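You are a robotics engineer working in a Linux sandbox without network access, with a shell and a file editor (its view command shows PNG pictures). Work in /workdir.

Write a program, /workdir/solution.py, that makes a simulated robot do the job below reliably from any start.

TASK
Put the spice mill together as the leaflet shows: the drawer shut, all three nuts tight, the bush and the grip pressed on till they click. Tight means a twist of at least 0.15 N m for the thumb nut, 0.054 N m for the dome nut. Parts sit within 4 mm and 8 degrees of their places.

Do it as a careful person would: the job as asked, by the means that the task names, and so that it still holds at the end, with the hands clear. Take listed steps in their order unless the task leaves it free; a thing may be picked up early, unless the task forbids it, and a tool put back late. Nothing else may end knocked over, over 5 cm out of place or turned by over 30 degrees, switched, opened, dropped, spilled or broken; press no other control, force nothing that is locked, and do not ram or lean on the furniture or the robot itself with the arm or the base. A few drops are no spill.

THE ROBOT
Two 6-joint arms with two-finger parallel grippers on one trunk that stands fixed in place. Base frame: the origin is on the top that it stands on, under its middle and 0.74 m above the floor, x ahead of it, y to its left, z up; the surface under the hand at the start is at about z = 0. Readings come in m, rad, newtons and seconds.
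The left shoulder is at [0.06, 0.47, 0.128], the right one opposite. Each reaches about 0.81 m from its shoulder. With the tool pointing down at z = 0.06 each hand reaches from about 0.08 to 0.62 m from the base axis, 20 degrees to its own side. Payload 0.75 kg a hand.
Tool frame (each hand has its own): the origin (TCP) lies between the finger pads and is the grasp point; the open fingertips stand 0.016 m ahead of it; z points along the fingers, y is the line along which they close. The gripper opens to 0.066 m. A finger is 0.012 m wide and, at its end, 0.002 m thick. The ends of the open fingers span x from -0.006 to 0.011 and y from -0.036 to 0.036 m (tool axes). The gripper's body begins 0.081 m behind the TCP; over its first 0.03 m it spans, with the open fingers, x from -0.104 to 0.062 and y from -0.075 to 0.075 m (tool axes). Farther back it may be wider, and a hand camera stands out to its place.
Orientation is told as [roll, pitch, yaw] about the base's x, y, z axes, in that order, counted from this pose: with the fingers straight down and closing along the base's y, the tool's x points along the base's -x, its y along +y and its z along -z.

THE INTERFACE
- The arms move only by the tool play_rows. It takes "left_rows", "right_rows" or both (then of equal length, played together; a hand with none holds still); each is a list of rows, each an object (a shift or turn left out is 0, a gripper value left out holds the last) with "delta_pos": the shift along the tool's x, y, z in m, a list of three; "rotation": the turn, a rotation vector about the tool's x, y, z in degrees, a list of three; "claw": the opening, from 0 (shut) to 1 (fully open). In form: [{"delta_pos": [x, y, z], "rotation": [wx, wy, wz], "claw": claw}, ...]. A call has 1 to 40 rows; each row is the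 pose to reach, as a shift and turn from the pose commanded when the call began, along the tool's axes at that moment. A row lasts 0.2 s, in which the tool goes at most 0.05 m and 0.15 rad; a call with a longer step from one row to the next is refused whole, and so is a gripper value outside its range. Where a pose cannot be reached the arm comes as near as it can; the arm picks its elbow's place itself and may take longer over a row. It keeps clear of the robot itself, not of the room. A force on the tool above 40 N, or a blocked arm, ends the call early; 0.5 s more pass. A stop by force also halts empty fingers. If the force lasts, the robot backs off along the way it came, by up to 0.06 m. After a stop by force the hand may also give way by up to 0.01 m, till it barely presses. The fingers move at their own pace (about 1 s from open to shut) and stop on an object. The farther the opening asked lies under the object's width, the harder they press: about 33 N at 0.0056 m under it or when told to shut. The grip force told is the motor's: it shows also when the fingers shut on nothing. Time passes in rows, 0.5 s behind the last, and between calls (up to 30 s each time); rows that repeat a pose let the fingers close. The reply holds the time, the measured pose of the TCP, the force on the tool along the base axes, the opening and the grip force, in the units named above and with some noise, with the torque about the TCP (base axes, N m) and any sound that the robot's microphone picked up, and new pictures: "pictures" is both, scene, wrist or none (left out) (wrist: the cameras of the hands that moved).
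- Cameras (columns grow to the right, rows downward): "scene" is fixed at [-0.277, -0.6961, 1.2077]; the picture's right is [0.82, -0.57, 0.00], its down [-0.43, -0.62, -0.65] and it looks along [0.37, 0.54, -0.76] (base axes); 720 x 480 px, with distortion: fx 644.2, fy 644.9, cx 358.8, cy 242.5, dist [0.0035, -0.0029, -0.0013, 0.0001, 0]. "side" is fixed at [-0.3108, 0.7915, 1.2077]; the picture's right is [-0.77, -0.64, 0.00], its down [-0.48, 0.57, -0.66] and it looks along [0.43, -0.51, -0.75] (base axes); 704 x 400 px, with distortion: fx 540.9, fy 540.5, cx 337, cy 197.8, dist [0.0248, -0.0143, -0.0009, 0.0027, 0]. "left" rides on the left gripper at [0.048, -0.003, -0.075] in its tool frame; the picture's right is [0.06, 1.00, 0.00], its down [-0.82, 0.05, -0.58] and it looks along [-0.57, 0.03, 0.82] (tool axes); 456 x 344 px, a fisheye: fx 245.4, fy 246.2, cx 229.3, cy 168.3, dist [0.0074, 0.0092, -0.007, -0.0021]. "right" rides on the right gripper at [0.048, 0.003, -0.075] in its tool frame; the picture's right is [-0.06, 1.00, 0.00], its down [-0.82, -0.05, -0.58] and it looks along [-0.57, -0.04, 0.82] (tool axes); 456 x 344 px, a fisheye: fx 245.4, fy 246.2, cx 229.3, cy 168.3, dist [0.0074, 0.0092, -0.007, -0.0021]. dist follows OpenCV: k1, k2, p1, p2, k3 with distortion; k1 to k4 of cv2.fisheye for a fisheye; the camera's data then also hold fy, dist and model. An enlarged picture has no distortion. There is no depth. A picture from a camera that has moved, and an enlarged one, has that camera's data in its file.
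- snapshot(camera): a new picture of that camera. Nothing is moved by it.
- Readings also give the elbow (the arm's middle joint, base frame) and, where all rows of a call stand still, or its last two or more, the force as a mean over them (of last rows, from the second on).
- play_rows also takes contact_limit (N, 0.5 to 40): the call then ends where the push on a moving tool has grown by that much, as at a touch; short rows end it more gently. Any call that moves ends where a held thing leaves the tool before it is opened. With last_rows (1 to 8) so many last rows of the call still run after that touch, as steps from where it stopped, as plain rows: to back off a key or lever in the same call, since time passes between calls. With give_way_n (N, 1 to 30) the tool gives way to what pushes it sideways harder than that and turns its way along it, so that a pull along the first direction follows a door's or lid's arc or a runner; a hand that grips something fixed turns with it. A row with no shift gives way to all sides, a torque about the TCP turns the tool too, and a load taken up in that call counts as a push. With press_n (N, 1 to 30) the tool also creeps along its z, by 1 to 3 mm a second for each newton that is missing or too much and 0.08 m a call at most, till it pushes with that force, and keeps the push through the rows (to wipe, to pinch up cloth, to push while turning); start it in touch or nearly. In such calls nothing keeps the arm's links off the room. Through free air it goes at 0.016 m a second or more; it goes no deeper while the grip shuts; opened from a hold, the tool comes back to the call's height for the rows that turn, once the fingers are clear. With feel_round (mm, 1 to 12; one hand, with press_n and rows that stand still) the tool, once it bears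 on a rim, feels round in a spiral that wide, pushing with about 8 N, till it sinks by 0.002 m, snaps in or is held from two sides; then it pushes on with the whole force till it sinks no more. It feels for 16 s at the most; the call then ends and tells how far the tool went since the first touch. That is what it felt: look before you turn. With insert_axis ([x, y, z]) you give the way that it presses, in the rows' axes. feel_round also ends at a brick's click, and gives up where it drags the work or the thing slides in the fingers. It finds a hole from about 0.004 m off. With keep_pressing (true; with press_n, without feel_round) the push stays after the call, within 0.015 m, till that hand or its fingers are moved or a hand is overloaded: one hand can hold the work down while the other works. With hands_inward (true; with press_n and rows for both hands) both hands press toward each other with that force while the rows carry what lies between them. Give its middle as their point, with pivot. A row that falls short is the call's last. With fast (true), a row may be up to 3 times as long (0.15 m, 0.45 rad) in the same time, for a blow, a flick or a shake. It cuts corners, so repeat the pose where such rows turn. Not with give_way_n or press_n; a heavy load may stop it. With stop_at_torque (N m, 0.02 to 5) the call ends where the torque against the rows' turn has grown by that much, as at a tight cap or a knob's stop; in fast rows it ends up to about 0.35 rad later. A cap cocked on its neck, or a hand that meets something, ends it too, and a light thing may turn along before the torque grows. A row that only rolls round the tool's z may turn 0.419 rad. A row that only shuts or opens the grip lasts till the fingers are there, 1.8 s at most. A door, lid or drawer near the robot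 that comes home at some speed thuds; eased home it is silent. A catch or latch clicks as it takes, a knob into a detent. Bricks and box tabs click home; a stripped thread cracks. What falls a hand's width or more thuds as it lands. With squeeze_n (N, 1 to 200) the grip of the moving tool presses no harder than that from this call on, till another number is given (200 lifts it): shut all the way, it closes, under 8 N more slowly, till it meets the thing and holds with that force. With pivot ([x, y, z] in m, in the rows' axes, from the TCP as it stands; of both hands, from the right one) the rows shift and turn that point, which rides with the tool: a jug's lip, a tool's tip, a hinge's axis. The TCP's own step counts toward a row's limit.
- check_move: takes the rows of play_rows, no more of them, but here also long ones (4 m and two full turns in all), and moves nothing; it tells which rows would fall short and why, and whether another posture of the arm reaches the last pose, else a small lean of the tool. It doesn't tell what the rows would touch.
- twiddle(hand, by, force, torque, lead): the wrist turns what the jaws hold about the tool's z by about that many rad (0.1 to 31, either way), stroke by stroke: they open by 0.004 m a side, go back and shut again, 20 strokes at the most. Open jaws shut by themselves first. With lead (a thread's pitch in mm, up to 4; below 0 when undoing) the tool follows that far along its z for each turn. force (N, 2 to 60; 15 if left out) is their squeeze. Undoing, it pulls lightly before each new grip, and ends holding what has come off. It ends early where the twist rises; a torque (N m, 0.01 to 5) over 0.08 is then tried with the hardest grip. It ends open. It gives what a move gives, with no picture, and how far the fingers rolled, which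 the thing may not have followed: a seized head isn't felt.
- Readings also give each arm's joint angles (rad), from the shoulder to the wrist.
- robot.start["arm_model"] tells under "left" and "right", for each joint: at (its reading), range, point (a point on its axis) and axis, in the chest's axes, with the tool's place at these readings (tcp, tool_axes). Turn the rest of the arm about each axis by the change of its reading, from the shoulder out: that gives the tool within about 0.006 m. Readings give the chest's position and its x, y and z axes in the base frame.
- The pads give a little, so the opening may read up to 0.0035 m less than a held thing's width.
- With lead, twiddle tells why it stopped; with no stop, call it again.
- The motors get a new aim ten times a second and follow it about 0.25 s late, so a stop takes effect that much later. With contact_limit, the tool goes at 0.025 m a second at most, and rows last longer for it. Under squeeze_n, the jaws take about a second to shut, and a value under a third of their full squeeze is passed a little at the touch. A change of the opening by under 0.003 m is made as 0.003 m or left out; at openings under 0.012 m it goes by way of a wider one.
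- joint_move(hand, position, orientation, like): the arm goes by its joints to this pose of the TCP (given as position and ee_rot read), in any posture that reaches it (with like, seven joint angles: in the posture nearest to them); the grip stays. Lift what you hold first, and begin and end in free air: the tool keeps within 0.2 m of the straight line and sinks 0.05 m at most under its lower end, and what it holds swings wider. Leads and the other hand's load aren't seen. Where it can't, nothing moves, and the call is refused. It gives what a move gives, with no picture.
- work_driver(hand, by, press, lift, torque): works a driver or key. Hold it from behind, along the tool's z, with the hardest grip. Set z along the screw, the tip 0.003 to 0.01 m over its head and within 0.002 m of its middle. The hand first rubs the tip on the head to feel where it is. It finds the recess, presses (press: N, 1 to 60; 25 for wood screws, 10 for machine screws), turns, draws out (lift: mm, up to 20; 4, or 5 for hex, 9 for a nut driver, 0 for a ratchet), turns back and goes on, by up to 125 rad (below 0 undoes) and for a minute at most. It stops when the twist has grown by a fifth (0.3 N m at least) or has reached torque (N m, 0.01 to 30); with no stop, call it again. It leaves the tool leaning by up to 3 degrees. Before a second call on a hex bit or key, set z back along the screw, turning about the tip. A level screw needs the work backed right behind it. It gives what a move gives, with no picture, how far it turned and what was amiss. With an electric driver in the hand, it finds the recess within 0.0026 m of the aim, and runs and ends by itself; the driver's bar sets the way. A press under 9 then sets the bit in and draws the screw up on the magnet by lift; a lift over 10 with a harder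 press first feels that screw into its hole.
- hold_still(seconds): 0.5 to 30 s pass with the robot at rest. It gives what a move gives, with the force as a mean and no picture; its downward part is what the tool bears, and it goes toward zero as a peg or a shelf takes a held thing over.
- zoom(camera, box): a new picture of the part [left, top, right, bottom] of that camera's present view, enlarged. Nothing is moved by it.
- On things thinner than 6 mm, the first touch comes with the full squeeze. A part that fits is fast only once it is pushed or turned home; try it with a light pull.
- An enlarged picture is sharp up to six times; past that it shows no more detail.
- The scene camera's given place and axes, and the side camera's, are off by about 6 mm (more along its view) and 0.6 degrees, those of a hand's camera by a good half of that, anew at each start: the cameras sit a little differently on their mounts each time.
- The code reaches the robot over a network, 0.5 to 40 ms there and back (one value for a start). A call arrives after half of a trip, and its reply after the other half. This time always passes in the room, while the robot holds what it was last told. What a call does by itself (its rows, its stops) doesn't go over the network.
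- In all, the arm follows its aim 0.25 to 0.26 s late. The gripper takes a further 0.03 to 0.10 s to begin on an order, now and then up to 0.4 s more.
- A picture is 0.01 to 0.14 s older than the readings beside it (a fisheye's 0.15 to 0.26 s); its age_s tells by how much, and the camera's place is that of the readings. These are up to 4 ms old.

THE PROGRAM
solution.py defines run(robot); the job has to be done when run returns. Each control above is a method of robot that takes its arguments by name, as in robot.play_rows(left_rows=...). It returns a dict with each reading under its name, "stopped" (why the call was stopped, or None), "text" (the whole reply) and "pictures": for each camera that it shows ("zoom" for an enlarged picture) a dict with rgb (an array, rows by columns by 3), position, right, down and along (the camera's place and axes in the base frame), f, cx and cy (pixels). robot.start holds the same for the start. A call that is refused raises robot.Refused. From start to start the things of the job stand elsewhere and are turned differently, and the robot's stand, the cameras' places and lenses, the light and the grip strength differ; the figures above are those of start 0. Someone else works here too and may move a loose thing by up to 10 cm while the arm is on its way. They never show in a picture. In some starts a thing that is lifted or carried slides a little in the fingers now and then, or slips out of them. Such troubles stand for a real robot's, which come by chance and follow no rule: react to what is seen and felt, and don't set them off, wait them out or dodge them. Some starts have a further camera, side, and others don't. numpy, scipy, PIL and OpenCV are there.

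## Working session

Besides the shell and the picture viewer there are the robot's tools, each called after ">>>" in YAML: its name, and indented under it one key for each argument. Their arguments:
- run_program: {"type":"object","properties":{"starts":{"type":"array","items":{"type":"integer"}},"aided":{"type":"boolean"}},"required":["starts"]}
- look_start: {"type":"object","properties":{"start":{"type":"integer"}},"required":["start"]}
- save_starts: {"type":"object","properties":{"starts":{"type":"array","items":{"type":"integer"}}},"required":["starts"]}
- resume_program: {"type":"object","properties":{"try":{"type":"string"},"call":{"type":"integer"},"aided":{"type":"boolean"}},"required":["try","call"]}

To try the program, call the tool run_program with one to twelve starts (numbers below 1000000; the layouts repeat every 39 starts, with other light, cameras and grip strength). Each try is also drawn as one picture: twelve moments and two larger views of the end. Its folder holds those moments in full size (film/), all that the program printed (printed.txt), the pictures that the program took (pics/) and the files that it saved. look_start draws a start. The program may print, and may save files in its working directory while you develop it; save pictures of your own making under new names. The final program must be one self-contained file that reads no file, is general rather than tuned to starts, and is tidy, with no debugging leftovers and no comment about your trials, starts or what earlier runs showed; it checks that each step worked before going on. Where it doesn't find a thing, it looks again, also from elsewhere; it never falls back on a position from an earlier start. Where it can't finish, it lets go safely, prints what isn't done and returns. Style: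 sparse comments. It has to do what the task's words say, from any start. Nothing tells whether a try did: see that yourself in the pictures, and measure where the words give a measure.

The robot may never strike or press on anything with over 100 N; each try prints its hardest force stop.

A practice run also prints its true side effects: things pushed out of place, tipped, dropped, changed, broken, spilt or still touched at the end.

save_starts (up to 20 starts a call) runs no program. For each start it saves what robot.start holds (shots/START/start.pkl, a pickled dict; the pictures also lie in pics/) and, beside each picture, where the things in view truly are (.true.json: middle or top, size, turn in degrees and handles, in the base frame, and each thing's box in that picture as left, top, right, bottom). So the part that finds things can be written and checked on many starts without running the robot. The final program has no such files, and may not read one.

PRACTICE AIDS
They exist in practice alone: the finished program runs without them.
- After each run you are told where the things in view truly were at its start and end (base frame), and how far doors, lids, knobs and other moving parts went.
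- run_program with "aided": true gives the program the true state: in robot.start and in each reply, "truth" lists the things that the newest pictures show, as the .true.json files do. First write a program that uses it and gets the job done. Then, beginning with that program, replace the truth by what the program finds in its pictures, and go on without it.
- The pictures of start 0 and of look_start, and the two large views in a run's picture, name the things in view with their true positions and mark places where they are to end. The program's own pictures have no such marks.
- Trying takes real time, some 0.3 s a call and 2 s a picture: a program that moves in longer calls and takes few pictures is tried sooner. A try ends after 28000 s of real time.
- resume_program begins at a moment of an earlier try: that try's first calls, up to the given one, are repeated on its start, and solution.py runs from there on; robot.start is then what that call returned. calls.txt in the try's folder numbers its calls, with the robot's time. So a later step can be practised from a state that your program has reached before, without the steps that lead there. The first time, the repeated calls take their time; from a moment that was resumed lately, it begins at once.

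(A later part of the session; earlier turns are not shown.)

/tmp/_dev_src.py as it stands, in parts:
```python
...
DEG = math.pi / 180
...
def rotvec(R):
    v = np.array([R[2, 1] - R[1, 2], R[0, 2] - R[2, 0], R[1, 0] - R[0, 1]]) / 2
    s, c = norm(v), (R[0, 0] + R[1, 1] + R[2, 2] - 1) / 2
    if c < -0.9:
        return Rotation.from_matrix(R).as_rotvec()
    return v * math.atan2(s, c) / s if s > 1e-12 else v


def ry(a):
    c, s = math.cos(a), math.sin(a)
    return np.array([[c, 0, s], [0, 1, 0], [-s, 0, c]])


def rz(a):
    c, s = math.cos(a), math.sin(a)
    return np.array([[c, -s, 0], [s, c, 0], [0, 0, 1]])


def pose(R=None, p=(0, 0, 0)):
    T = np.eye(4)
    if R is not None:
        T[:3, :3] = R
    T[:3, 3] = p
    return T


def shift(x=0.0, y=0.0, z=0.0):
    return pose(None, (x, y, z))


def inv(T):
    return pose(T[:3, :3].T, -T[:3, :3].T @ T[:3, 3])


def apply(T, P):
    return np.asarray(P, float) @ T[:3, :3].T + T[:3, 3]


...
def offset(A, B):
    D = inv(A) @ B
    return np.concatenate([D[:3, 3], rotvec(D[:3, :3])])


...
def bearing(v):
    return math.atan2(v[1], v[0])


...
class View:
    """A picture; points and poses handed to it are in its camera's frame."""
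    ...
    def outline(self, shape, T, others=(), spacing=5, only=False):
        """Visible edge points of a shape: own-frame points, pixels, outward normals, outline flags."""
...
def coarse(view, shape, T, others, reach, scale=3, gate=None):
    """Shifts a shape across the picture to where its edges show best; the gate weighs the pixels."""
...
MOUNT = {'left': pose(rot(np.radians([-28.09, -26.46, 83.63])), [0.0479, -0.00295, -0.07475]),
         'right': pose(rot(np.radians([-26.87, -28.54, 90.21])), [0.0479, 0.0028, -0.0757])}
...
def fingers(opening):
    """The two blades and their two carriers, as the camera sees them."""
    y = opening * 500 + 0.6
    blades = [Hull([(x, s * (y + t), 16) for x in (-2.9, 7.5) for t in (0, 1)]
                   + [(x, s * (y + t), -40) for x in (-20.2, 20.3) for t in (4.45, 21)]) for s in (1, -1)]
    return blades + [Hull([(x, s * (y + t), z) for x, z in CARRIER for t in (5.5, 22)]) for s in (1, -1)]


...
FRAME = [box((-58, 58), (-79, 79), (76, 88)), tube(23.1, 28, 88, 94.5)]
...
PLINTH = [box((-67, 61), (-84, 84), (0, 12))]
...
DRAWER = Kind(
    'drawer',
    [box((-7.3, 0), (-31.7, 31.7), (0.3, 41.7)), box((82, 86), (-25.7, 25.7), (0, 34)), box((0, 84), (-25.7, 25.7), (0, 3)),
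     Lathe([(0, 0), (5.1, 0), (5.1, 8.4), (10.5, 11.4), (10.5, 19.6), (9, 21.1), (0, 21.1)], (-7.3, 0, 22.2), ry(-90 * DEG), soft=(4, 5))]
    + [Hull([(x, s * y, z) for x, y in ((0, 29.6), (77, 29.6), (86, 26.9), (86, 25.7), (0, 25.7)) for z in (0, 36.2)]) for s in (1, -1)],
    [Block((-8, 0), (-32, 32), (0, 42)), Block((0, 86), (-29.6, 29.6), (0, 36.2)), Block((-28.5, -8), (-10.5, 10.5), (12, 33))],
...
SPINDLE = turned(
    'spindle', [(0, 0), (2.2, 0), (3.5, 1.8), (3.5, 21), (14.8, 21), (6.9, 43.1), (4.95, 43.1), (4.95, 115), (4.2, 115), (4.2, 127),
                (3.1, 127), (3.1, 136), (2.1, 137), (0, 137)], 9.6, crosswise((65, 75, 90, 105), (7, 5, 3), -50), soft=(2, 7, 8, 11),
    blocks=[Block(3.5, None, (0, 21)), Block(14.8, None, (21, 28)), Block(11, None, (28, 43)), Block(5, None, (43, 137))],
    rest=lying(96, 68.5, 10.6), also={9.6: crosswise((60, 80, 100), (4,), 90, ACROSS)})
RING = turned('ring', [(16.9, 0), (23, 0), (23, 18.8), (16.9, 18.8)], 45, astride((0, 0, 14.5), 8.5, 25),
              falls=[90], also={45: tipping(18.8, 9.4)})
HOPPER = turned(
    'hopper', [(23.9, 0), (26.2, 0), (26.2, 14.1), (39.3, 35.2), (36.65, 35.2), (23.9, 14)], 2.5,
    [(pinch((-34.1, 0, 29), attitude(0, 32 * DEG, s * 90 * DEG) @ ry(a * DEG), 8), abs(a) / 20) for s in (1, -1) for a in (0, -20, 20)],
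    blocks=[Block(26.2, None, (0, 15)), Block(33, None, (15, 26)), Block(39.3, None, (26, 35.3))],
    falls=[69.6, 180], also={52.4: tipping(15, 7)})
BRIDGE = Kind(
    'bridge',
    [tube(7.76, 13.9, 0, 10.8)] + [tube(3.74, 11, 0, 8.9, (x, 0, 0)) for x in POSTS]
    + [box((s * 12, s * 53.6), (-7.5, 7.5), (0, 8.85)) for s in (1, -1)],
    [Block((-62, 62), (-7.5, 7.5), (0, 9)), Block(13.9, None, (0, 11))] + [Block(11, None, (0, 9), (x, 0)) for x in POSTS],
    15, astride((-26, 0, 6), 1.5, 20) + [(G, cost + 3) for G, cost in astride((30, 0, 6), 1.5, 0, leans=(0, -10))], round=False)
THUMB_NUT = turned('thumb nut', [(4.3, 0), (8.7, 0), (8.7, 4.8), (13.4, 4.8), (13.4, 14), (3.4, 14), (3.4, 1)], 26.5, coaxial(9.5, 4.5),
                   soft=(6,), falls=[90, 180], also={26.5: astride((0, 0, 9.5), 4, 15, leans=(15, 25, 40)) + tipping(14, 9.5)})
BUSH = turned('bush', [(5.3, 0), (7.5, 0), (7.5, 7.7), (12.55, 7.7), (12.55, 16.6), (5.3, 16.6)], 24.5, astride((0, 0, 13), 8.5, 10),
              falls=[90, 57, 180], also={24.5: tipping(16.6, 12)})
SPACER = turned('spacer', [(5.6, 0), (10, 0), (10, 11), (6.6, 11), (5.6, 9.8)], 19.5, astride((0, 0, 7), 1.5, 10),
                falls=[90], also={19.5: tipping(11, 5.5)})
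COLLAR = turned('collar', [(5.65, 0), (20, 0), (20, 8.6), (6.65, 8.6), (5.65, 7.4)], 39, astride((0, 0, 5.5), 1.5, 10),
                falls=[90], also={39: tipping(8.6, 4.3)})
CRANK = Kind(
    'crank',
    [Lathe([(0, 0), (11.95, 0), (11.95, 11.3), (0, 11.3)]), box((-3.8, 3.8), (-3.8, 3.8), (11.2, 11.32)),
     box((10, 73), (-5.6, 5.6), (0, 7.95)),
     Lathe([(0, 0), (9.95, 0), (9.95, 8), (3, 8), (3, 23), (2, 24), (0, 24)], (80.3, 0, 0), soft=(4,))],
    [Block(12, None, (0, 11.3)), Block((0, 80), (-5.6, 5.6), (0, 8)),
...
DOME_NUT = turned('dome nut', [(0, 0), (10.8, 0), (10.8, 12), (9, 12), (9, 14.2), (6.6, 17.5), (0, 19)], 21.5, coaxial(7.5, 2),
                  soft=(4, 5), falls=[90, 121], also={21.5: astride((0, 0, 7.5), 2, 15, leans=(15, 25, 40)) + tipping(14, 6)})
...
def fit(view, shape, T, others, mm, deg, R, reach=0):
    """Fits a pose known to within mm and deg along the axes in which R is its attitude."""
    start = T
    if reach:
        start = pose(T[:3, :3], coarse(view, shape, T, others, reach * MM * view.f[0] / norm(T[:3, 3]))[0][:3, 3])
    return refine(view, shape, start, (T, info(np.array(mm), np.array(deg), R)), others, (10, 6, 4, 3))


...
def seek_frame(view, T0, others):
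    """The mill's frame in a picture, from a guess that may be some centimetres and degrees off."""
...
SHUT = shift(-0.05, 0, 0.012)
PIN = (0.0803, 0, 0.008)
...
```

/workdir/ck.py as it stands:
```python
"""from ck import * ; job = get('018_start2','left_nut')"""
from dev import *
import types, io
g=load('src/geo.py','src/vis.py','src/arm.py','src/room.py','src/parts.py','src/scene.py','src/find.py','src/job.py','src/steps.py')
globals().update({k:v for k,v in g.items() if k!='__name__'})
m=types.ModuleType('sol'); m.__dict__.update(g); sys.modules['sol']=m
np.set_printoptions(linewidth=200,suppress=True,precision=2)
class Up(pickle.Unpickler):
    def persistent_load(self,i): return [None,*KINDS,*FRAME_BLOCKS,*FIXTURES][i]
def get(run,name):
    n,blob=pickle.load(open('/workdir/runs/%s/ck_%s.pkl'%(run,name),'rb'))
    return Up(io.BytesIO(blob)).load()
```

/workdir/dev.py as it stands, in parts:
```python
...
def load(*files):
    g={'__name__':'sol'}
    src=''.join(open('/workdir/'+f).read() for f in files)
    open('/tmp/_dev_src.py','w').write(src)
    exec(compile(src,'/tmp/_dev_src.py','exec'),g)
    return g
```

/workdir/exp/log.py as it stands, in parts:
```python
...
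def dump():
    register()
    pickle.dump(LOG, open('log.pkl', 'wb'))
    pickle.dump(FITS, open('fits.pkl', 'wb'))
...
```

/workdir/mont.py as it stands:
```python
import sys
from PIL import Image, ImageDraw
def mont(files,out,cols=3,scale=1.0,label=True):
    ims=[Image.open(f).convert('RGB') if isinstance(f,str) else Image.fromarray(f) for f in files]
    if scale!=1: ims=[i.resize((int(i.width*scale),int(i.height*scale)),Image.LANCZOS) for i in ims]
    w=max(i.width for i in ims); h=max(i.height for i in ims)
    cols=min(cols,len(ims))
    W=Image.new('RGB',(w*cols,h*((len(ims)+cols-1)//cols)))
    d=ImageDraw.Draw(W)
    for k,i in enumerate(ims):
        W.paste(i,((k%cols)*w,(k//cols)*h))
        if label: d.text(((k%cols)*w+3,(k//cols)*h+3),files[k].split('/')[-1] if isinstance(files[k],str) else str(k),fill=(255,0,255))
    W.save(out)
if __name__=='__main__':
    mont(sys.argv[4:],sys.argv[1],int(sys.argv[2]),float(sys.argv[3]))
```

```bash
cd /workdir && cat src/arm.py
```

```text
# ---------------------------------------------------------------- arms

SHOULDER = {'left': np.array([0.06, 0.47, 0.128]), 'right': np.array([0.06, -0.47, 0.128])}
SIGN = {'left': -1, 'right': 1}
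UPPER, FORE, WRIST, BEND = math.hypot(0.06, 0.3), 0.3, 0.1997, math.atan2(0.06, 0.3)
LOW = np.array([-2.9, -1.6, BEND + 0.1, -2.0, 0.15, -2.9])
HIGH = np.array([2.9, 1.15, 3.0, 2.0, 2.14, 2.9])
MOUNT = {'left': pose(rot(np.radians([-28.09, -26.46, 83.63])), [0.0479, -0.00295, -0.07475]),
         'right': pose(rot(np.radians([-26.87, -28.54, 90.21])), [0.0479, 0.0028, -0.0757])}
OPEN = 0.066
PAD = np.array([0.0023, 0.0, 0.016])


def links(side, q):
    """The tool's pose, the elbow, the wrist and the joints' axes."""
    s = SIGN[side]
    A = rz(s * q[0])
    elbow = SHOULDER[side] + A @ ry(q[1]) @ [0.06, 0, 0.3]
    B = A @ ry(q[1] + q[2])
    wrist = elbow + B[:, 2] * FORE
    C = B @ rz(s * q[3])
    R = C @ ry(q[4]) @ rz(s * q[5])
    axes = np.array([s * EZ, A[:, 1], A[:, 1], s * B[:, 2], C[:, 1], s * R[:, 2]])
    return pose(R, wrist + R[:, 2] * WRIST), elbow, wrist, axes


def fk(side, q):
    return links(side, q)[0]


def jacobian(side, q, point):
    _, elbow, wrist, axes = links(side, q)
    on = np.array([SHOULDER[side], SHOULDER[side], elbow, wrist, wrist, wrist])
    return np.vstack([np.cross(axes, point - on).T, axes.T])


def ik(side, T, bounded=True):
    s = SIGN[side]
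    w = T[:3, 3] - T[:3, 2] * WRIST - SHOULDER[side]
    h, r, d = bearing(w), math.hypot(w[0], w[1]), norm(w)
    if d > UPPER + FORE - 1e-4 or r < 0.06:
        return None
    q1 = math.atan2(r, w[2]) - math.acos((UPPER**2 + d * d - FORE**2) / (2 * UPPER * d)) - BEND
    q2 = math.pi - math.acos((UPPER**2 + FORE**2 - d * d) / (2 * UPPER * FORE)) + BEND
    M = (rz(h) @ ry(q1 + q2)).T @ T[:3, :3]
    q = np.array([s * h, q1, q2, s * bearing(M[:, 2]), math.acos(np.clip(M[2, 2], -1, 1)), s * math.atan2(M[2, 1], -M[2, 0])])
    return None if bounded and (np.any(q < LOW) or np.any(q > HIGH)) else q


def weight(side, q):
    """The torque of the arm's own weight on each joint."""
    T, elbow, wrist, axes = links(side, q)
    lumps = [(0.3 * SHOULDER[side] + 0.7 * elbow, 0.79), (0.4 * elbow + 0.6 * wrist, 0.73), (apply(T, [-0.008, 0, -0.1]), 0.72)]
    on = [SHOULDER[side], SHOULDER[side], elbow, wrist, wrist, wrist]
    borne = [0, 0, 1, 2, 2, 2]
    return np.array([9.81 * sum(m * ((p - o)[0] * a[1] - (p - o)[1] * a[0]) for p, m in lumps[k:]) for o, a, k in zip(on, axes, borne)])


SAG = np.array([0, 2.8, 2.1, 0, 6.6, 0]) * 0.001
DRAG = np.array([2.2, 5.8, 8, 3, 2.7, 4]) * 0.001
DRAG_BY_LOAD = np.array([0, 1.0, 0, 0, 0, 0]) * 0.001
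STIFFNESS = np.array([70, 320, 280, 75, 130, 10])
HOP = np.array([0, 0, 0.012])
CARRIER = (27.8, -52), (26.4, -47.5), (22.7, -44.5), (-26.7, -52), (-21.7, -40), (16.3, -40), (-21.7, -85), (24.3, -85)


def fingers(opening):
    """The two blades and their two carriers, as the camera sees them."""
    y = opening * 500 + 0.6
    blades = [Hull([(x, s * (y + t), 16) for x in (-2.9, 7.5) for t in (0, 1)]
                   + [(x, s * (y + t), -40) for x in (-20.2, 20.3) for t in (4.45, 21)]) for s in (1, -1)]
    return blades + [Hull([(x, s * (y + t), z) for x, z in CARRIER for t in (5.5, 22)]) for s in (1, -1)]


def root(H, mm, deg):
    return np.linalg.cholesky(np.linalg.inv(np.linalg.inv(H) + np.linalg.inv(info(mm, deg)))).T


class Arm:
    """Joint vectors are true angles, the readings plus self.zero; poses are in the room's frame."""

    def __init__(self, robot, side):
        self.robot, self.side = robot, side
        self.base, self.zero, self.mount = np.eye(4), np.zeros(6), MOUNT[side]
        self.sent = self.wide = self.held = self.grasp = self.planned = self.carrying = None
        self.mounts, self.sights, self.sounds = [], [], collections.Counter()
        self.take(robot.start)

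    @property
    def q(self):
        return self.read + self.zero

    @property
    def aim(self):
        return self.sent + self.zero

    @property
    def T(self):
        return self.at(self.q)

    @property
    def camera(self):
        return self.T @ self.mount

    @property
    def wound(self):
        return SIGN[self.side] * self.q[5]

    def at(self, q):
        return self.base @ fk(self.side, q)

    def solve(self, T):
        return ik(self.side, inv(self.base) @ T)

    def approach(self, T, slack=0.1):
        """The posture for a pose close by, cut back to the joints' limits if it passes them by no more than slack."""
        q = ik(self.side, inv(self.base) @ T, False)
        if q is None:
            return None
        q = self.q + wrap(q - self.q)
        return np.clip(q, LOW, HIGH) if np.all(q > LOW - slack) and np.all(q < HIGH + slack) else None

    def heading(self, p):
        return bearing(np.asarray(p)[:2] - apply(self.base, SHOULDER[self.side])[:2])

    def take(self, reply):
        s = self.side
        q = np.delete(np.array(reply[s + '_joint angles'], float), 2)
        R = Rotation.from_euler('xyz', reply[s + '_ee_rot']).as_matrix() @ DOWN
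        T = fk(s, q)
        w = np.array([1e4] * 3 + [1e3] * 3)
        e = np.r_[reply[s + '_position'] - T[:3, 3], rotvec(R @ T[:3, :3].T)] * w
        J = jacobian(s, q, T[:3, 3]) * w[:, None]
        self.read = q + np.linalg.solve(J.T @ J + np.eye(6) / 0.0015**2, J.T @ e)
        self.opening = reply[s + '_opening']
        self.force, self.torque = np.array(reply[s + '_contact_force']), np.array(reply[s + '_torque'])
        self.stopped = reply['stopped'] or ('out of reach' if 'out of reach' in reply['text'] else None)
        heard = ' '.join(line for line in reply['text'].splitlines() if line.startswith('heard'))
        self.sounds.update(snap=heard.count('snap'), pop=heard.count('pop'))

    def lead(self, q, way):
        """How far the aim has to lie from q for joints that arrive there moving this way."""
        load = weight(self.side, q)
        return -SAG * load + way * (DRAG + DRAG_BY_LOAD * np.abs(load))

    def hold(self):
        """Aims at the present posture, so that the aim is known again."""
        self.sent = self.read + self.lead(self.q, 0)
        T = fk(self.side, self.sent)
        angles = Rotation.from_matrix(T[:3, :3] @ DOWN.T).as_euler('xyz')
        try:
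            self.take(self.robot.joint_move(hand=self.side, position=T[:3, 3].tolist(), orientation=angles.tolist(),
                                            like=np.insert(self.sent, 2, 0).tolist()))
        except self.robot.Refused:
            self.sent = self.read

    def send(self, aims, speed=1.0, claw=None, rest=0, **options):
        """Plays the way through these joint aims; tells whether it got to the end."""
        path, last = [], self.sent
        for aim in aims:
            aim = aim - self.zero
            probes = [fk(self.side, last + (aim - last) * t) for t in np.linspace(0, 1, 7)]
            steps = [offset(a, b) for a, b in zip(probes, probes[1:])]
            n = max(1, math.ceil(6 * max(max(norm(d[:3]) / 0.046, norm(d[3:]) / 0.14) for d in steps) / speed))
            path += [last + (aim - last) * (i + 1) / n for i in range(n)]
            last = aim
        path += [last] * rest
        while path:
            back = inv(fk(self.side, self.sent))
            rows = [back @ fk(self.side, q) for q in path[:40]]
            rows = [{'delta_pos': D[:3, 3].tolist(), 'rotation': np.degrees(rotvec(D[:3, :3])).tolist()} for D in rows]
            if claw is not None:
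                self.carrying = None
                rows[0]['claw'] = float(np.clip(claw / OPEN, 0, 1))
            self.take(self.robot.play_rows(**{self.side + '_rows': rows}, **options))
            why, self.sent, path = self.stopped, path[:40][-1], path[40:]
            if why:
                self.hold()
            if self.carrying and ('left the tool' in (why or '') or self.opening < 0.3 * self.carrying):
                self.carrying = None
                raise Trouble('the %s slipped out of the fingers' % self.held.kind.name)
            if why:
                self.stopped = why
                return False
        return True

    def go(self, path, **options):
        """Moves through these postures, allowing for sag and friction."""
        last, aims = self.q, [self.aim]
        for q in path:
            way = np.sign(q - last) * (np.abs(q - last) > 1e-4)
            aims.append(np.where(way == 0, aims[-1], q + self.lead(q, way)))
            last = q
        return self.send(aims[1:], **options)

    def relax(self):
        """Takes back the push on whatever the tool touches."""
        q = self.q
        self.send([np.clip(self.aim, q + self.lead(q, -0.7), q + self.lead(q, 0.7))], speed=0.3)

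    def error(self, T, point):
        """What a point of the tool lacks in place and attitude, along the room's axes."""
        now = self.T
        return apply(T, point) - apply(now, point), rotvec(T[:3, :3] @ now[:3, :3].T)

    def sway(self, moves, point, **options):
        """Takes the aim through these shifts and turns about a point of the tool, each counted from where it is now."""
        C = self.base @ fk(self.side, self.sent)
        pivot = apply(C, point)
        aims = [self.approach(shift(*pivot + step) @ pose(rot(turn)) @ shift(*-pivot) @ C) for step, turn in moves]
        return aims[-1] is not None and self.send([q + self.zero for q in aims if q is not None], **options)

    def nudge(self, step, turn=(0, 0, 0), point=PAD, via=(), **options):
        return self.sway([(step + d, turn) for d in (*via, 0)], point, **options)

    def push(self, force, point=PAD):
        """Bears with this force on what a point of the tool touches."""
        q = self.q
        torque = jacobian(self.side, q, apply(fk(self.side, q), point))[:3].T @ (force @ self.base[:3, :3])
        return self.send([q + self.lead(q, 0) + torque / STIFFNESS], speed=0.25, rest=1)

    def settle(self, T, point=PAD, mm=0.5, deg=1.0, hop=HOP):
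        """Closes in on T. Each correction comes with a hop, so that the joints' friction always acts the same way."""
        for k in range(16):
            step, turn = self.error(T, point)
            slack = 1 + 0.1 * k
            square = norm(turn / deg) < slack * DEG
            if square and norm(step / mm) < slack * MM:
                return True
            if norm(self.force) > 17 or not self.nudge(step * [0.7, 0.7, 0.6], turn * (0 if square else 0.7), point, [hop]):
                self.relax()
                break
        return norm(self.error(T, point)[0]) < 0.003

    def line(self, T, slack=0.1):
        """The postures along a straight way to T."""
        d = offset(self.T, T)
        n = max(1, math.ceil(max(norm(d[:3]) / 0.02, norm(d[3:]) / 0.14)))
        path = [self.approach(moved(self.T, d * (i + 1) / n), slack) for i in range(n)]
        if any(q is None for q in path):
            raise Trouble('a pose is out of reach')
        return path

    def claw(self, opening, **options):
        self.send([self.aim], claw=opening, **options)

    def roll(self, angle, speed=2.8, **options):
        """Turns the wrist clockwise, after the fingers have done what the options ask."""
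        return self.send([self.aim, self.aim + np.eye(6)[5] * SIGN[self.side] * angle], speed, **options)

    def wait(self, seconds=0.5):
        self.take(self.robot.hold_still(seconds=seconds))

    def hand(self):
        return fingers(self.opening), inv(self.mount)

    def snapshot(self):
        self.wait()
        self.wide = View(self.robot.snapshot(camera=self.side)['pictures'][self.side])
        return self.wide

    def zoom(self, points, margin=0.0):
        """An enlarged picture that holds these points of the room."""
        self.wait()
        P = apply(inv(self.camera), points)
        px = self.wide.pixels(P)
        lo, hi = px.min(0), px.max(0)
        size = np.array([self.wide.w, self.wide.h]) - 1
        scale = self.wide.f[0] / norm(P.mean(0))
        half = np.clip((hi - lo) / 2 + margin * scale, max(0.045 * scale, 28), None)
        half = np.minimum(np.maximum(half, 0.7 * half.max()), size / 2)
        mid = np.clip((lo + hi) / 2, half, size - half)
        box = np.r_[mid - half, mid + half].round().astype(int).tolist()
        return View(self.robot.zoom(camera=self.side, box=box)['pictures']['zoom'])

    def gaze(self, target, azimuth, slant, distance, roll=0.0):
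        """The tool pose whose camera sees the target in the upper half of its picture."""
        R = attitude(azimuth, slant - 22 * DEG, roll)
        eye = np.asarray(target) - distance * R @ ry(-22 * DEG) @ EZ
        return pose(R, eye - R @ self.mount[:3, 3])

    def see_fingers(self, view):
        """Measures how the camera sits on the hand from the outline of the open fingers."""
        shape, nominal = fingers(self.opening), inv(MOUNT[self.side])
        blades, carriers, fits = shape[:2], shape[2:], []
        for dz in np.arange(-12, 13, 4) * MM:
            T0 = shift(z=-dz) @ nominal
            T = pose(T0[:3, :3], coarse(view, blades, T0, [(carriers, T0)], 35, 2)[0][:3, 3])
            fits.append(refine(view, blades, T, (nominal, info(6, 0.4)), [(carriers, T)], (6, 3, 2), only=True))
        self.mounts.append(max(fits, key=lambda fit: fit[2]))
        best = sorted(self.mounts, key=lambda fit: -fit[2])[:3]
        self.mount = moved(MOUNT[self.side], np.median([offset(MOUNT[self.side], inv(T)) for T, _, _ in best], 0))
        self.finger_fit = inv(self.mount), root(best[0][1], 0.3, 0.2)

    def calibrate(self, nominal):
        """Fits base, joint zeros and camera mount to the sights of the mill."""
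        S = shift(*SHOULDER[self.side])
        spread = np.r_[np.array([20, 20, 3]) * MM, np.array([0.3, 0.3, 3, 0.2, 0.2, 3, 2, 5]) * DEG, [5 * MM] * 3, [0.4 * DEG] * 3]

        def adopt(x):
            self.base, self.zero = nominal @ moved(S, x[:6]) @ inv(S), np.r_[0, x[6:11]]
            self.mount = moved(MOUNT[self.side], x[11:])

        def misfit(x):
            adopt(x)
            rows = [A @ offset(T, inv(self.at(read + self.zero) @ self.mount)) for read, T, A in self.sights]
            return np.concatenate([*rows, self.finger_fit[1] @ offset(self.finger_fit[0], inv(self.mount)), x / spread])

        x = np.zeros(17)
        for k in range(7):
            r = misfit(x)
            J = np.stack([misfit(x + 1e-6 * e) - r for e in np.eye(17)], 1) / 1e-6
            w = np.r_[1 / np.sqrt(1 + r[:-17]**2 / (4 if k > 1 else 1e4)), np.ones(17)]
            x = x - np.linalg.solve((J.T * w) @ J, J.T @ (w * r))
        adopt(x)
```

```bash
cd /workdir && cat > t323.py <<'EOF'
from ck import *
from PIL import Image
P='runs/050_start323/pics/'
def pic(n):
    j=json.load(open(P+'%d_zoom.json'%n)); j['rgb']=np.array(Image.open(P+'%d_zoom.png'%n).convert('RGB'))
    C=pose(np.array([j['right'],j['down'],j['along']]).T, j['position'])
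    return View(j), C
for n in (908,910,912,930,932,934,955,973):
    v,C=pic(n); print(n, v.w, v.h, v.f, v.c, C[:3,3]*1000)
EOF
python3 t323.py; ls -la runs/050_start323/film; ls shots | head -50 | tr '\n' ' '
```

```text
908 456 456 [810.8 810.8] [305.3 539.7] [ 261.2 -125.6  371.3]
910 456 456 [436.2 436.2] [210.7 356. ] [ 261.1 -125.7  371.4]
912 456 456 [718.2 718.2] [253.8 529.8] [ 261.  -126.   371.6]
930 456 456 [398.2 398.2] [228.5 296.6] [331.2 -89.9 347.2]
932 456 456 [389.9 389.9] [227.3 324.2] [331.4 -89.9 347.3]
934 456 456 [527.4 527.4] [ 52.2 178.2] [331.6 -89.9 347.3]
955 456 456 [678.3 678.3] [221.9 508.9] [ 283.8 -119.8  357.5]
973 456 456 [583.8 583.8] [227.2 492. ] [298.7 -58.9 302. ]
total 3944
drwxr-xr-x 2 agent agent   4096 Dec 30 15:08 .
drwxr-xr-x 4 agent agent   4096 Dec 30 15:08 ..
-rw-r--r-- 1 agent agent 346376 Jan  1  1970 00_0s.png
-rw-r--r-- 1 agent agent 333312 Jan  1  1970 01_50s.png
-rw-r--r-- 1 agent agent 333362 Jan  1  1970 02_100s.png
-rw-r--r-- 1 agent agent 333680 Jan  1  1970 03_163s.png
-rw-r--r-- 1 agent agent 331283 Jan  1  1970 04_265s.png
-rw-r--r-- 1 agent agent 328702 Jan  1  1970 05_427s.png
-rw-r--r-- 1 agent agent 328172 Jan  1  1970 06_595s.png
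-rw-r--r-- 1 agent agent 332507 Jan  1  1970 07_781s.png
-rw-r--r-- 1 agent agent 332709 Jan  1  1970 08_972s.png
-rw-r--r-- 1 agent agent 331649 Jan  1  1970 09_1206s.png
-rw-r--r-- 1 agent agent 330546 Jan  1  1970 10_1484s.png
-rw-r--r-- 1 agent agent 340664 Jan  1  1970 11_1757s.png
0 1 10 11 12 13 14 15 16 17 18 19 2 20 21 22 23 24 25 26 27 28 29 3 30 31 32 33 34 35 36 37 38 39 4 5 6 7 8 9 
```

```bash
cd /workdir && ls shots/11 shots/11/pics; python3 - <<'EOF'
import json,glob
j=json.load(open(glob.glob('/workdir/shots/11/pics/*scene.true.json')[0]))
for t in (j if isinstance(j,list) else j.get('things',j)):
    print(t if isinstance(t,str) else {k:v for k,v in t.items() if k!='box'})
EOF
```

```text
shots/11:
pics
start.pkl

shots/11/pics:
000_left.json
000_left.png
000_left.true.json
000_right.json
000_right.png
000_right.true.json
000_scene.json
000_scene.png
000_scene.true.json
000_side.json
000_side.png
000_side.true.json
{'name': 'mill drawer', 'centre': [0.104, 0.245, 0.021], 'size': [0.064, 0.114, 0.042], 'yaw': -12.0, 'tilt': 0, 'foot_top_z': [0.0, 0.042]}
{'name': 'grinding spindle', 'centre': [0.483, 0.051, 0.01], 'size': [0.03, 0.03, 0.137], 'yaw': -5.0, 'tilt': 96, 'foot_top_z': [-0.015, 0.035]}
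{'name': 'grinding ring', 'centre': [0.576, 0.248, 0.01], 'size': [0.046, 0.044, 0.019], 'yaw': -54.0, 'tilt': 0, 'foot_top_z': [0.0, 0.019]}
{'name': 'brass hopper', 'centre': [0.24, 0.154, 0.018], 'size': [0.079, 0.079, 0.035], 'yaw': 38.0, 'tilt': 0, 'foot_top_z': [0.0, 0.035]}
{'name': 'mill bridge', 'centre': [0.394, 0.411, 0.006], 'size': [0.146, 0.027, 0.011], 'yaw': 1.0, 'tilt': 0, 'foot_top_z': [0.0, 0.011]}
{'name': 'spacer', 'centre': [0.463, -0.168, 0.006], 'size': [0.02, 0.019, 0.011], 'yaw': -143.0, 'tilt': 0, 'foot_top_z': [0.0, 0.011]}
{'name': 'notched collar', 'centre': [0.468, -0.073, 0.005], 'size': [0.04, 0.038, 0.009], 'yaw': -153.0, 'tilt': 0, 'foot_top_z': [0.0, 0.009]}
{'name': 'mill crank', 'centre': [0.188, -0.363, 0.012], 'size': [0.102, 0.024, 0.024], 'yaw': -34.0, 'tilt': 0, 'foot_top_z': [0.0, 0.024]}
{'name': 'thumb nut', 'centre': [0.19, -0.111, 0.007], 'size': [0.027, 0.026, 0.014], 'yaw': 16.0, 'tilt': 0, 'foot_top_z': [0.0, 0.014]}
{'name': 'thumb nut', 'centre': [0.381, -0.127, 0.007], 'size': [0.027, 0.026, 0.014], 'yaw': -59.0, 'tilt': 0, 'foot_top_z': [0.0, 0.014]}
{'name': 'nylon bush', 'centre': [0.207, -0.055, 0.009], 'size': [0.025, 0.024, 0.017], 'yaw': 132.0, 'tilt': 0, 'foot_top_z': [0.0, 0.017]}
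{'name': 'dome nut', 'centre': [0.283, -0.219, 0.01], 'size': [0.022, 0.021, 0.019], 'yaw': -7.0, 'tilt': 0, 'foot_top_z': [0.0, 0.019]}
{'name': 'crank grip', 'centre': [0.384, -0.251, 0.013], 'size': [0.028, 0.028, 0.034], 'yaw': 137.0, 'tilt': 85, 'foot_top_z': [-0.002, 0.029]}
{'name': 'spindle block', 'centre': [0.445, 0.2, 0.011], 'size': [0.07, 0.07, 0.022], 'yaw': -90.0, 'tilt': 0, 'foot_top_z': [0.0, 0.022]}
{'name': 'leaflet', 'centre': [0.636, -0.062, 0.133], 'size': [0.42, 0.193, 0.265], 'yaw': -91.0, 'tilt': 0, 'foot_top_z': [0.0, 0.265]}
```

```bash
cd /workdir && cat >> t323.py <<'EOF'
def draw(v,items,name):
    im=cv2.resize(v.rgb,None,fx=2,fy=2,interpolation=cv2.INTER_CUBIC).copy()
    for shape,T,others,col in items:
        _,px,_,_=v.outline(shape,T,others,3)
        for x,y in px: cv2.circle(im,(int(2*x+1),int(2*y+1)),1,col,-1)
    Image.fromarray(im).save(name)
v,C=pic(910)
hand=(fingers(0.066),inv(MOUNT['right']))
best=None
for x in (0.3,0.33,0.36):
  for y in (-0.04,-0.01,0.02):
    T,H,s=seek_frame(v,inv(C)@shift(x,y,0),[hand])
    W=C@T; print(x,y,s,W[:3,3]*1000,np.degrees(rotvec(W[:3,:3])))
    if best is None or s>best[0]: best=(s,T,W)
s,T,W=best
pickle.dump(W,open('/tmp/W.pkl','wb'))
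draw(v,[(FRAME,T,[hand],(255,0,255))],'v/a.png')
EOF
python3 t323.py
```

```text
908 456 456 [810.8 810.8] [305.3 539.7] [ 261.2 -125.6  371.3]
910 456 456 [436.2 436.2] [210.7 356. ] [ 261.1 -125.7  371.4]
912 456 456 [718.2 718.2] [253.8 529.8] [ 261.  -126.   371.6]
930 456 456 [398.2 398.2] [228.5 296.6] [331.2 -89.9 347.2]
932 456 456 [389.9 389.9] [227.3 324.2] [331.4 -89.9 347.3]
934 456 456 [527.4 527.4] [ 52.2 178.2] [331.6 -89.9 347.3]
955 456 456 [678.3 678.3] [221.9 508.9] [ 283.8 -119.8  357.5]
973 456 456 [583.8 583.8] [227.2 492. ] [298.7 -58.9 302. ]
0.3 -0.04 0.3072737260173744 [311.41  12.96   7.87] [ 3.63  3.36 -1.67]
0.3 -0.01 0.30737548829957534 [311.42  12.93   7.91] [ 3.62  3.34 -1.68]
0.3 0.02 0.2240043958861002 [311.04  13.34   6.87] [ 2.69  3.82 -1.58]
0.33 -0.04 0.3069447602686049 [311.41  12.97   7.86] [ 3.64  3.36 -1.67]
0.33 -0.01 0.21266397096382933 [314.02  13.5    7.69] [ 3.97  1.37 -1.96]
0.33 0.02 0.3098845492200645 [311.41  12.95   7.89] [ 3.63  3.35 -1.68]
0.36 -0.04 0.14647031236294375 [319.65  16.14   3.3 ] [ 5.44 -2.2  -1.42]
0.36 -0.01 0.1698306902844372 [320.77  14.75   2.33] [ 4.51 -2.92 -1.54]
0.36 0.02 0.30725586798984444 [311.42  12.95   7.88] [ 3.63  3.35 -1.67]
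```

```bash
cd /workdir && cat > t323b.py <<'EOF'
exec(open('t323.py').read().split("for n in (908")[0])
src=open('t323.py').read(); exec(src[src.index('def draw'):src.index('v,C=pic(910)')])
W=pickle.load(open('/tmp/W.pkl','rb'))
STACK=[(DRAWER, SHUT), (SPINDLE, shift(z=0.056)), (RING, shift(z=0.088)), (HOPPER, shift(z=0.0945)), (BRIDGE, shift(z=0.1323) @ pose(rz(math.pi / 2))),
 (THUMB_NUT, shift(0, 0.062, 0.1404)), (THUMB_NUT, shift(0, -0.062, 0.1404)), (BUSH, shift(z=0.135)), (SPACER, shift(z=0.151)), (COLLAR, shift(z=0.162)),(DOME_NUT, shift(z=0.183))]
def others(F,op): return [(fingers(op),inv(MOUNT['right'])),(FRAME+PLINTH,F)]+[(k.shape,F@T) for k,T in STACK]
def sight(v,F,op,ahead,span):
    o=others(F,op); near=span<180
    guesses = [pose(rz(ahead + a * DEG) @ ry(2 * DEG), (0, 0, 0.171)) for a in range(-span, span + 1, 3)]
    guesses.sort(key=lambda T: -coarse(v, CRANK.shape, F @ T, o, 10 if near else 6)[1])
    fs=[fit(v, CRANK.shape, F @ T, o, (1.5, 1.5, 1), (1, 2, 5), T[:3, :3], 4) for T in guesses[:3]]
    for G,(T,_,s) in zip(guesses,fs):
        X=inv(F)@T; print('   guess',round(math.degrees(bearing(G[:3,0]))),'score %.3f'%s,'bearing %.1f'%math.degrees(bearing(X[:3,0])),X[:3,3]*1000,'pin',apply(X,PIN)*1000)
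    return max(fs,key=lambda f:f[2])[0]
if __name__=='__main__':
  for n,op,ahead,span in ((908,.066,-90,12),(910,.066,-90,180),(912,.066,-75,12)):
    v,C=pic(n); F=inv(C)@W; print(n)
    T=sight(v,F,op,ahead*DEG,span)
    draw(v,[(FRAME,F,others(F,op)[:1],(255,0,255)),(CRANK.shape,T,others(F,op),(255,255,0))],'v/a%d.png'%n)
  v,C=pic(932); op=0.0265
  F0=inv(C)@W
  best=[]
  for dx in (-.02,0,.02):
    for dy in (-.02,0,.02):
      F,H,s=seek_frame(v,F0@shift(dx,dy,0),others(F0,op)[:1]); best.append((s,F)); print(s,offset(F0,F)*[1000,1000,1000,57,57,57])
  F=max(best,key=lambda b:b[0])[1]
  draw(v,[(FRAME,F0,others(F,op)[:1],(0,255,255)),(FRAME,F,others(F,op)[:1],(255,0,255))],'v/a932.png')
EOF
python3 t323b.py && python3 mont.py v/x.png 2 0.7 v/a908.png v/a910.png v/a912.png v/a932.png
```

```text
908
   guess -102 score 0.115 bearing -102.4 [ -1.82  -2.2  170.53] pin [-19.13 -80.87 174.96]
   guess -99 score 0.092 bearing -100.5 [ -3.79  -0.93 170.45] pin [-18.31 -80.17 174.86]
   guess -81 score 0.071 bearing -80.5 [  1.27   1.49 171.51] pin [ 14.65 -77.91 176.79]
910
   guess -105 score 0.353 bearing -106.0 [  0.22   1.53 171.31] pin [-21.97 -75.83 177.  ]
   guess -108 score 0.354 bearing -106.1 [  0.24   1.52 171.33] pin [-21.98 -75.83 177.03]
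   guess -102 score 0.359 bearing -106.0 [  0.19   1.55 171.31] pin [-21.96 -75.83 176.98]
912
   guess -81 score 0.103 bearing -79.7 [  0.75   2.47 171.44] pin [ 15.18 -76.73 177.04]
   guess -84 score 0.054 bearing -82.4 [  3.58  -0.45 171.7 ] pin [ 14.35 -80.25 176.85]
   guess -78 score 0.061 bearing -77.5 [ -0.29  -1.55 170.98] pin [ 17.16 -80.16 176.18]
0.07546379134490634 [-35.02  -5.54 -12.09   1.96   0.91  -0.98]
0.2540701058644574 [15.64 -3.21 15.63 -1.28  0.7  -0.72]
0.25387153859801415 [17.34 -3.5  16.62 -1.57 -0.46 -0.71]
0.25369201119789253 [17.35 -3.52 16.65 -1.57 -0.46 -0.71]
0.24806919606929376 [17.75 -2.25 15.64 -0.62 -0.92 -0.92]
0.2531590602317509 [17.36 -3.51 16.64 -1.57 -0.47 -0.71]
0.23211133808219367 [16.69 -2.38 14.98 -1.25 -0.16 -0.71]
0.2524813963125017 [17.33 -3.5  16.61 -1.57 -0.45 -0.71]
0.2532211378273199 [17.35 -3.5  16.63 -1.57 -0.46 -0.71]
```

View /workdir/v/x.png

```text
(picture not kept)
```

```bash
cd /workdir && sed -n 1,131p src/parts.py
```

```text
# ---------------------------------------------------------------- the parts

POSTS = (62, -62)
LENGTH = 0.137
ACROSS = (85, -85, 95, -95, 110, -110, 125, -125, 140, -140)
FRAME = [box((-58, 58), (-79, 79), (76, 88)), tube(23.1, 28, 88, 94.5)]
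FRAME += [Lathe([(0, 88), (6.85, 88), (6.85, 132.3), (2.7, 132.3), (2.7, 150.4), (1.7, 151.4), (0, 151.4)], (0, y, 0), soft=(4, 5))
          for y in POSTS]
FRAME += [box((-49.7, 46), (s * 30.9, s * 57.2), (12, 76)) for s in (1, -1)]
FRAME += [Lathe([(0, 12), (4, 12), (4, 14.4), (0, 14.4)], (x, y, 0), soft=(2,)) for x in (48.5, -54.2) for y in (72, -72)]
PLINTH = [box((-67, 61), (-84, 84), (0, 12))]
BODY_BLOCKS = [Block((-67, 61), (-84, 84), (0, 14)), Block((-51, 47), (-58, 58), (0, 88)), Block((-58, 58), (-79, 79), (76, 88)),
               Block(28, None, (88, 94.5))]
POST_BLOCKS = [Block(r, None, (88, z), (0, y)) for y in POSTS for r, z in ((7, 132.3), (3, 151.4))]
FRAME_BLOCKS = BODY_BLOCKS + POST_BLOCKS


def turns(n):
    return [pose(rz(2 * math.pi * i / n)) for i in range(n)]


def pinch(point, R, depth):
    """The tool's pose that has the point (mm) so deep between the fingertips."""
    return pose(R, np.array(point) * MM - R @ (PAD - depth * MM * EZ))


def astride(point, floor, best, azimuth=0, leans=(0, 5, 10, 15, 20, 25, 30, 40)):
    """Grasps from above with the fingertips just over the floor, each with a cost."""
    return [(pinch(point, attitude(azimuth * DEG, lean * DEG), (point[2] - floor - 5.2 * abs(math.sin(lean * DEG))) / math.cos(lean * DEG)),
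             abs(lean - best) / 10) for lean in leans]


def coaxial(height, floor):
    """Grasps of a nut in which the wrist's axis runs through its middle."""
    return [(G @ shift(PAD[0]), 4 * cost) for G, cost in astride((0, 0, height), floor, 0, leans=(0, 3, 5, 7, 9, 12))]


def crosswise(heights, depths, best, leans=(-70, -60, -50, -40, -30, 40, 50, 60, 70, 80)):
    """Grasps of a part that lies on its side; the leans are those of the tool once the part is upright."""
    return [(pinch((0, 0, z), attitude(0, lean * DEG), depth), abs((lean if best < 90 else abs(lean)) - best) / 15 + i / 2 + j / 2)
            for lean in leans for i, z in enumerate(heights) for j, depth in enumerate(depths)]


def tipping(height, middle):
    """Slanting grasps with which a part that has fallen over is turned on."""
    rows = (8.3, (-35, -40, -45, 45, 50, 55)), (middle, (70, -70, 90, -90, 110, -110)), (height - 8.3, (135, 140, 145, -125, -130, -135))
    return [(pinch((0, 0, z), attitude(0, lean * DEG), 5), 4) for z, leans in rows for lean in leans]


def lying(angle, middle, height):
    return shift(z=height * MM) @ pose(ry(angle * DEG)) @ shift(z=-middle * MM)


def resting(profile, angle):
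    a = angle * DEG
    return lying(angle, 0, max(r * math.sin(a) - z * math.cos(a) for r, z in profile))


def both_ways(point, floor, leans=(0, 10, 20, 30, 40)):
    return [(G, cost + 2) for azimuth in (0, 180) for G, cost in astride(point, floor, 10, azimuth, leans)]


Grasp = collections.namedtuple('Grasp', 'T cost width')


class Kind:
    """A sort of part. Its grasps suit its seat; those in also, listed by width, serve only to move it on the table.
    It is laid out in the first of its rests and can fall into the others."""

    def __init__(self, name, shape, blocks, width, grasps, also=(), rests=(np.eye(4),), round=True):
        self.name, self.shape, self.blocks, self.width, self.rests, self.round = name, shape, blocks, width * MM, rests, round
        self.grasps = [Grasp(G, cost, self.width) for G, cost in grasps]
        self.holds = self.grasps + [Grasp(G, cost, w * MM) for w, more in dict(also).items() for G, cost in more]
        self.points = np.vstack([b.points() for b in blocks])
        self.middle = (self.points.min(0) + self.points.max(0)) / 2
        self.radius = np.linalg.norm(self.points - self.middle, axis=1).max()

    def stands(self, T):
        """Whether the part looks the same from all sides in this pose."""
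        return self.round and abs(T[2, 2]) > 0.97

    def odds(self, T):
        """The weight of a fit in this pose. Upturned, a thumb nut or bush shows more edges, but faint ones."""
        return 1 if abs(tilt(T) - tilt(self.rests[0])) < 30 else 1.35 if self in (THUMB_NUT, BUSH) and tilt(T) > 150 else 0.85

    def on_table(self, rest, p, yaw):
        return pose(rz(yaw), (p[0], p[1], 0)) @ shift(*-apply(rest, self.middle)[:2]) @ rest


def turned(name, profile, width, grasps, soft=(), rest=np.eye(4), falls=(), **more):
    r, z = np.max(profile, 0)
    more.setdefault('blocks', [Block(r, None, (0, z))])
    return Kind(name, [Lathe(profile, soft=soft)], width=width, grasps=grasps, rests=[rest] + [resting(profile, a) for a in falls], **more)


DRAWER = Kind(
    'drawer',
    [box((-7.3, 0), (-31.7, 31.7), (0.3, 41.7)), box((82, 86), (-25.7, 25.7), (0, 34)), box((0, 84), (-25.7, 25.7), (0, 3)),
     Lathe([(0, 0), (5.1, 0), (5.1, 8.4), (10.5, 11.4), (10.5, 19.6), (9, 21.1), (0, 21.1)], (-7.3, 0, 22.2), ry(-90 * DEG), soft=(4, 5))]
    + [Hull([(x, s * y, z) for x, y in ((0, 29.6), (77, 29.6), (86, 26.9), (86, 25.7), (0, 25.7)) for z in (0, 36.2)]) for s in (1, -1)],
    [Block((-8, 0), (-32, 32), (0, 42)), Block((0, 86), (-29.6, 29.6), (0, 36.2)), Block((-28.5, -8), (-10.5, 10.5), (12, 33))],
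    20, astride((-23, 0, 22.2), 10, 10, leans=range(0, 41, 5)) + astride((-25.5, 0, 22.2), 15, 10, leans=(-5, -10)), round=False,
    also={3.9: both_ways((35, 27.6, 32), 25) + both_ways((35, -27.6, 32), 25)})
SPINDLE = turned(
    'spindle', [(0, 0), (2.2, 0), (3.5, 1.8), (3.5, 21), (14.8, 21), (6.9, 43.1), (4.95, 43.1), (4.95, 115), (4.2, 115), (4.2, 127),
                (3.1, 127), (3.1, 136), (2.1, 137), (0, 137)], 9.6, crosswise((65, 75, 90, 105), (7, 5, 3), -50), soft=(2, 7, 8, 11),
    blocks=[Block(3.5, None, (0, 21)), Block(14.8, None, (21, 28)), Block(11, None, (28, 43)), Block(5, None, (43, 137))],
    rest=lying(96, 68.5, 10.6), also={9.6: crosswise((60, 80, 100), (4,), 90, ACROSS)})
RING = turned('ring', [(16.9, 0), (23, 0), (23, 18.8), (16.9, 18.8)], 45, astride((0, 0, 14.5), 8.5, 25),
              falls=[90], also={45: tipping(18.8, 9.4)})
HOPPER = turned(
    'hopper', [(23.9, 0), (26.2, 0), (26.2, 14.1), (39.3, 35.2), (36.65, 35.2), (23.9, 14)], 2.5,
    [(pinch((-34.1, 0, 29), attitude(0, 32 * DEG, s * 90 * DEG) @ ry(a * DEG), 8), abs(a) / 20) for s in (1, -1) for a in (0, -20, 20)],
    blocks=[Block(26.2, None, (0, 15)), Block(33, None, (15, 26)), Block(39.3, None, (26, 35.3))],
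    falls=[69.6, 180], also={52.4: tipping(15, 7)})
BRIDGE = Kind(
    'bridge',
    [tube(7.76, 13.9, 0, 10.8)] + [tube(3.74, 11, 0, 8.9, (x, 0, 0)) for x in POSTS]
    + [box((s * 12, s * 53.6), (-7.5, 7.5), (0, 8.85)) for s in (1, -1)],
    [Block((-62, 62), (-7.5, 7.5), (0, 9)), Block(13.9, None, (0, 11))] + [Block(11, None, (0, 9), (x, 0)) for x in POSTS],
    15, astride((-26, 0, 6), 1.5, 20) + [(G, cost + 3) for G, cost in astride((30, 0, 6), 1.5, 0, leans=(0, -10))], round=False)
THUMB_NUT = turned('thumb nut', [(4.3, 0), (8.7, 0), (8.7, 4.8), (13.4, 4.8), (13.4, 14), (3.4, 14), (3.4, 1)], 26.5, coaxial(9.5, 4.5),
                   soft=(6,), falls=[90, 180], also={26.5: astride((0, 0, 9.5), 4, 15, leans=(15, 25, 40)) + tipping(14, 9.5)})
BUSH = turned('bush', [(5.3, 0), (7.5, 0), (7.5, 7.7), (12.55, 7.7), (12.55, 16.6), (5.3, 16.6)], 24.5, astride((0, 0, 13), 8.5, 10),
              falls=[90, 57, 180], also={24.5: tipping(16.6, 12)})
SPACER = turned('spacer', [(5.6, 0), (10, 0), (10, 11), (6.6, 11), (5.6, 9.8)], 19.5, astride((0, 0, 7), 1.5, 10),
                falls=[90], also={19.5: tipping(11, 5.5)})
COLLAR = turned('collar', [(5.65, 0), (20, 0), (20, 8.6), (6.65, 8.6), (5.65, 7.4)], 39, astride((0, 0, 5.5), 1.5, 10),
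                falls=[90], also={39: tipping(8.6, 4.3)})
```

```bash
cd /workdir && P=runs/050_start323/pics && python3 mont.py v/x.png 2 1.4 $P/930_zoom.png $P/934_zoom.png $P/955_zoom.png $P/973_zoom.png
```

```text
(no output)
```

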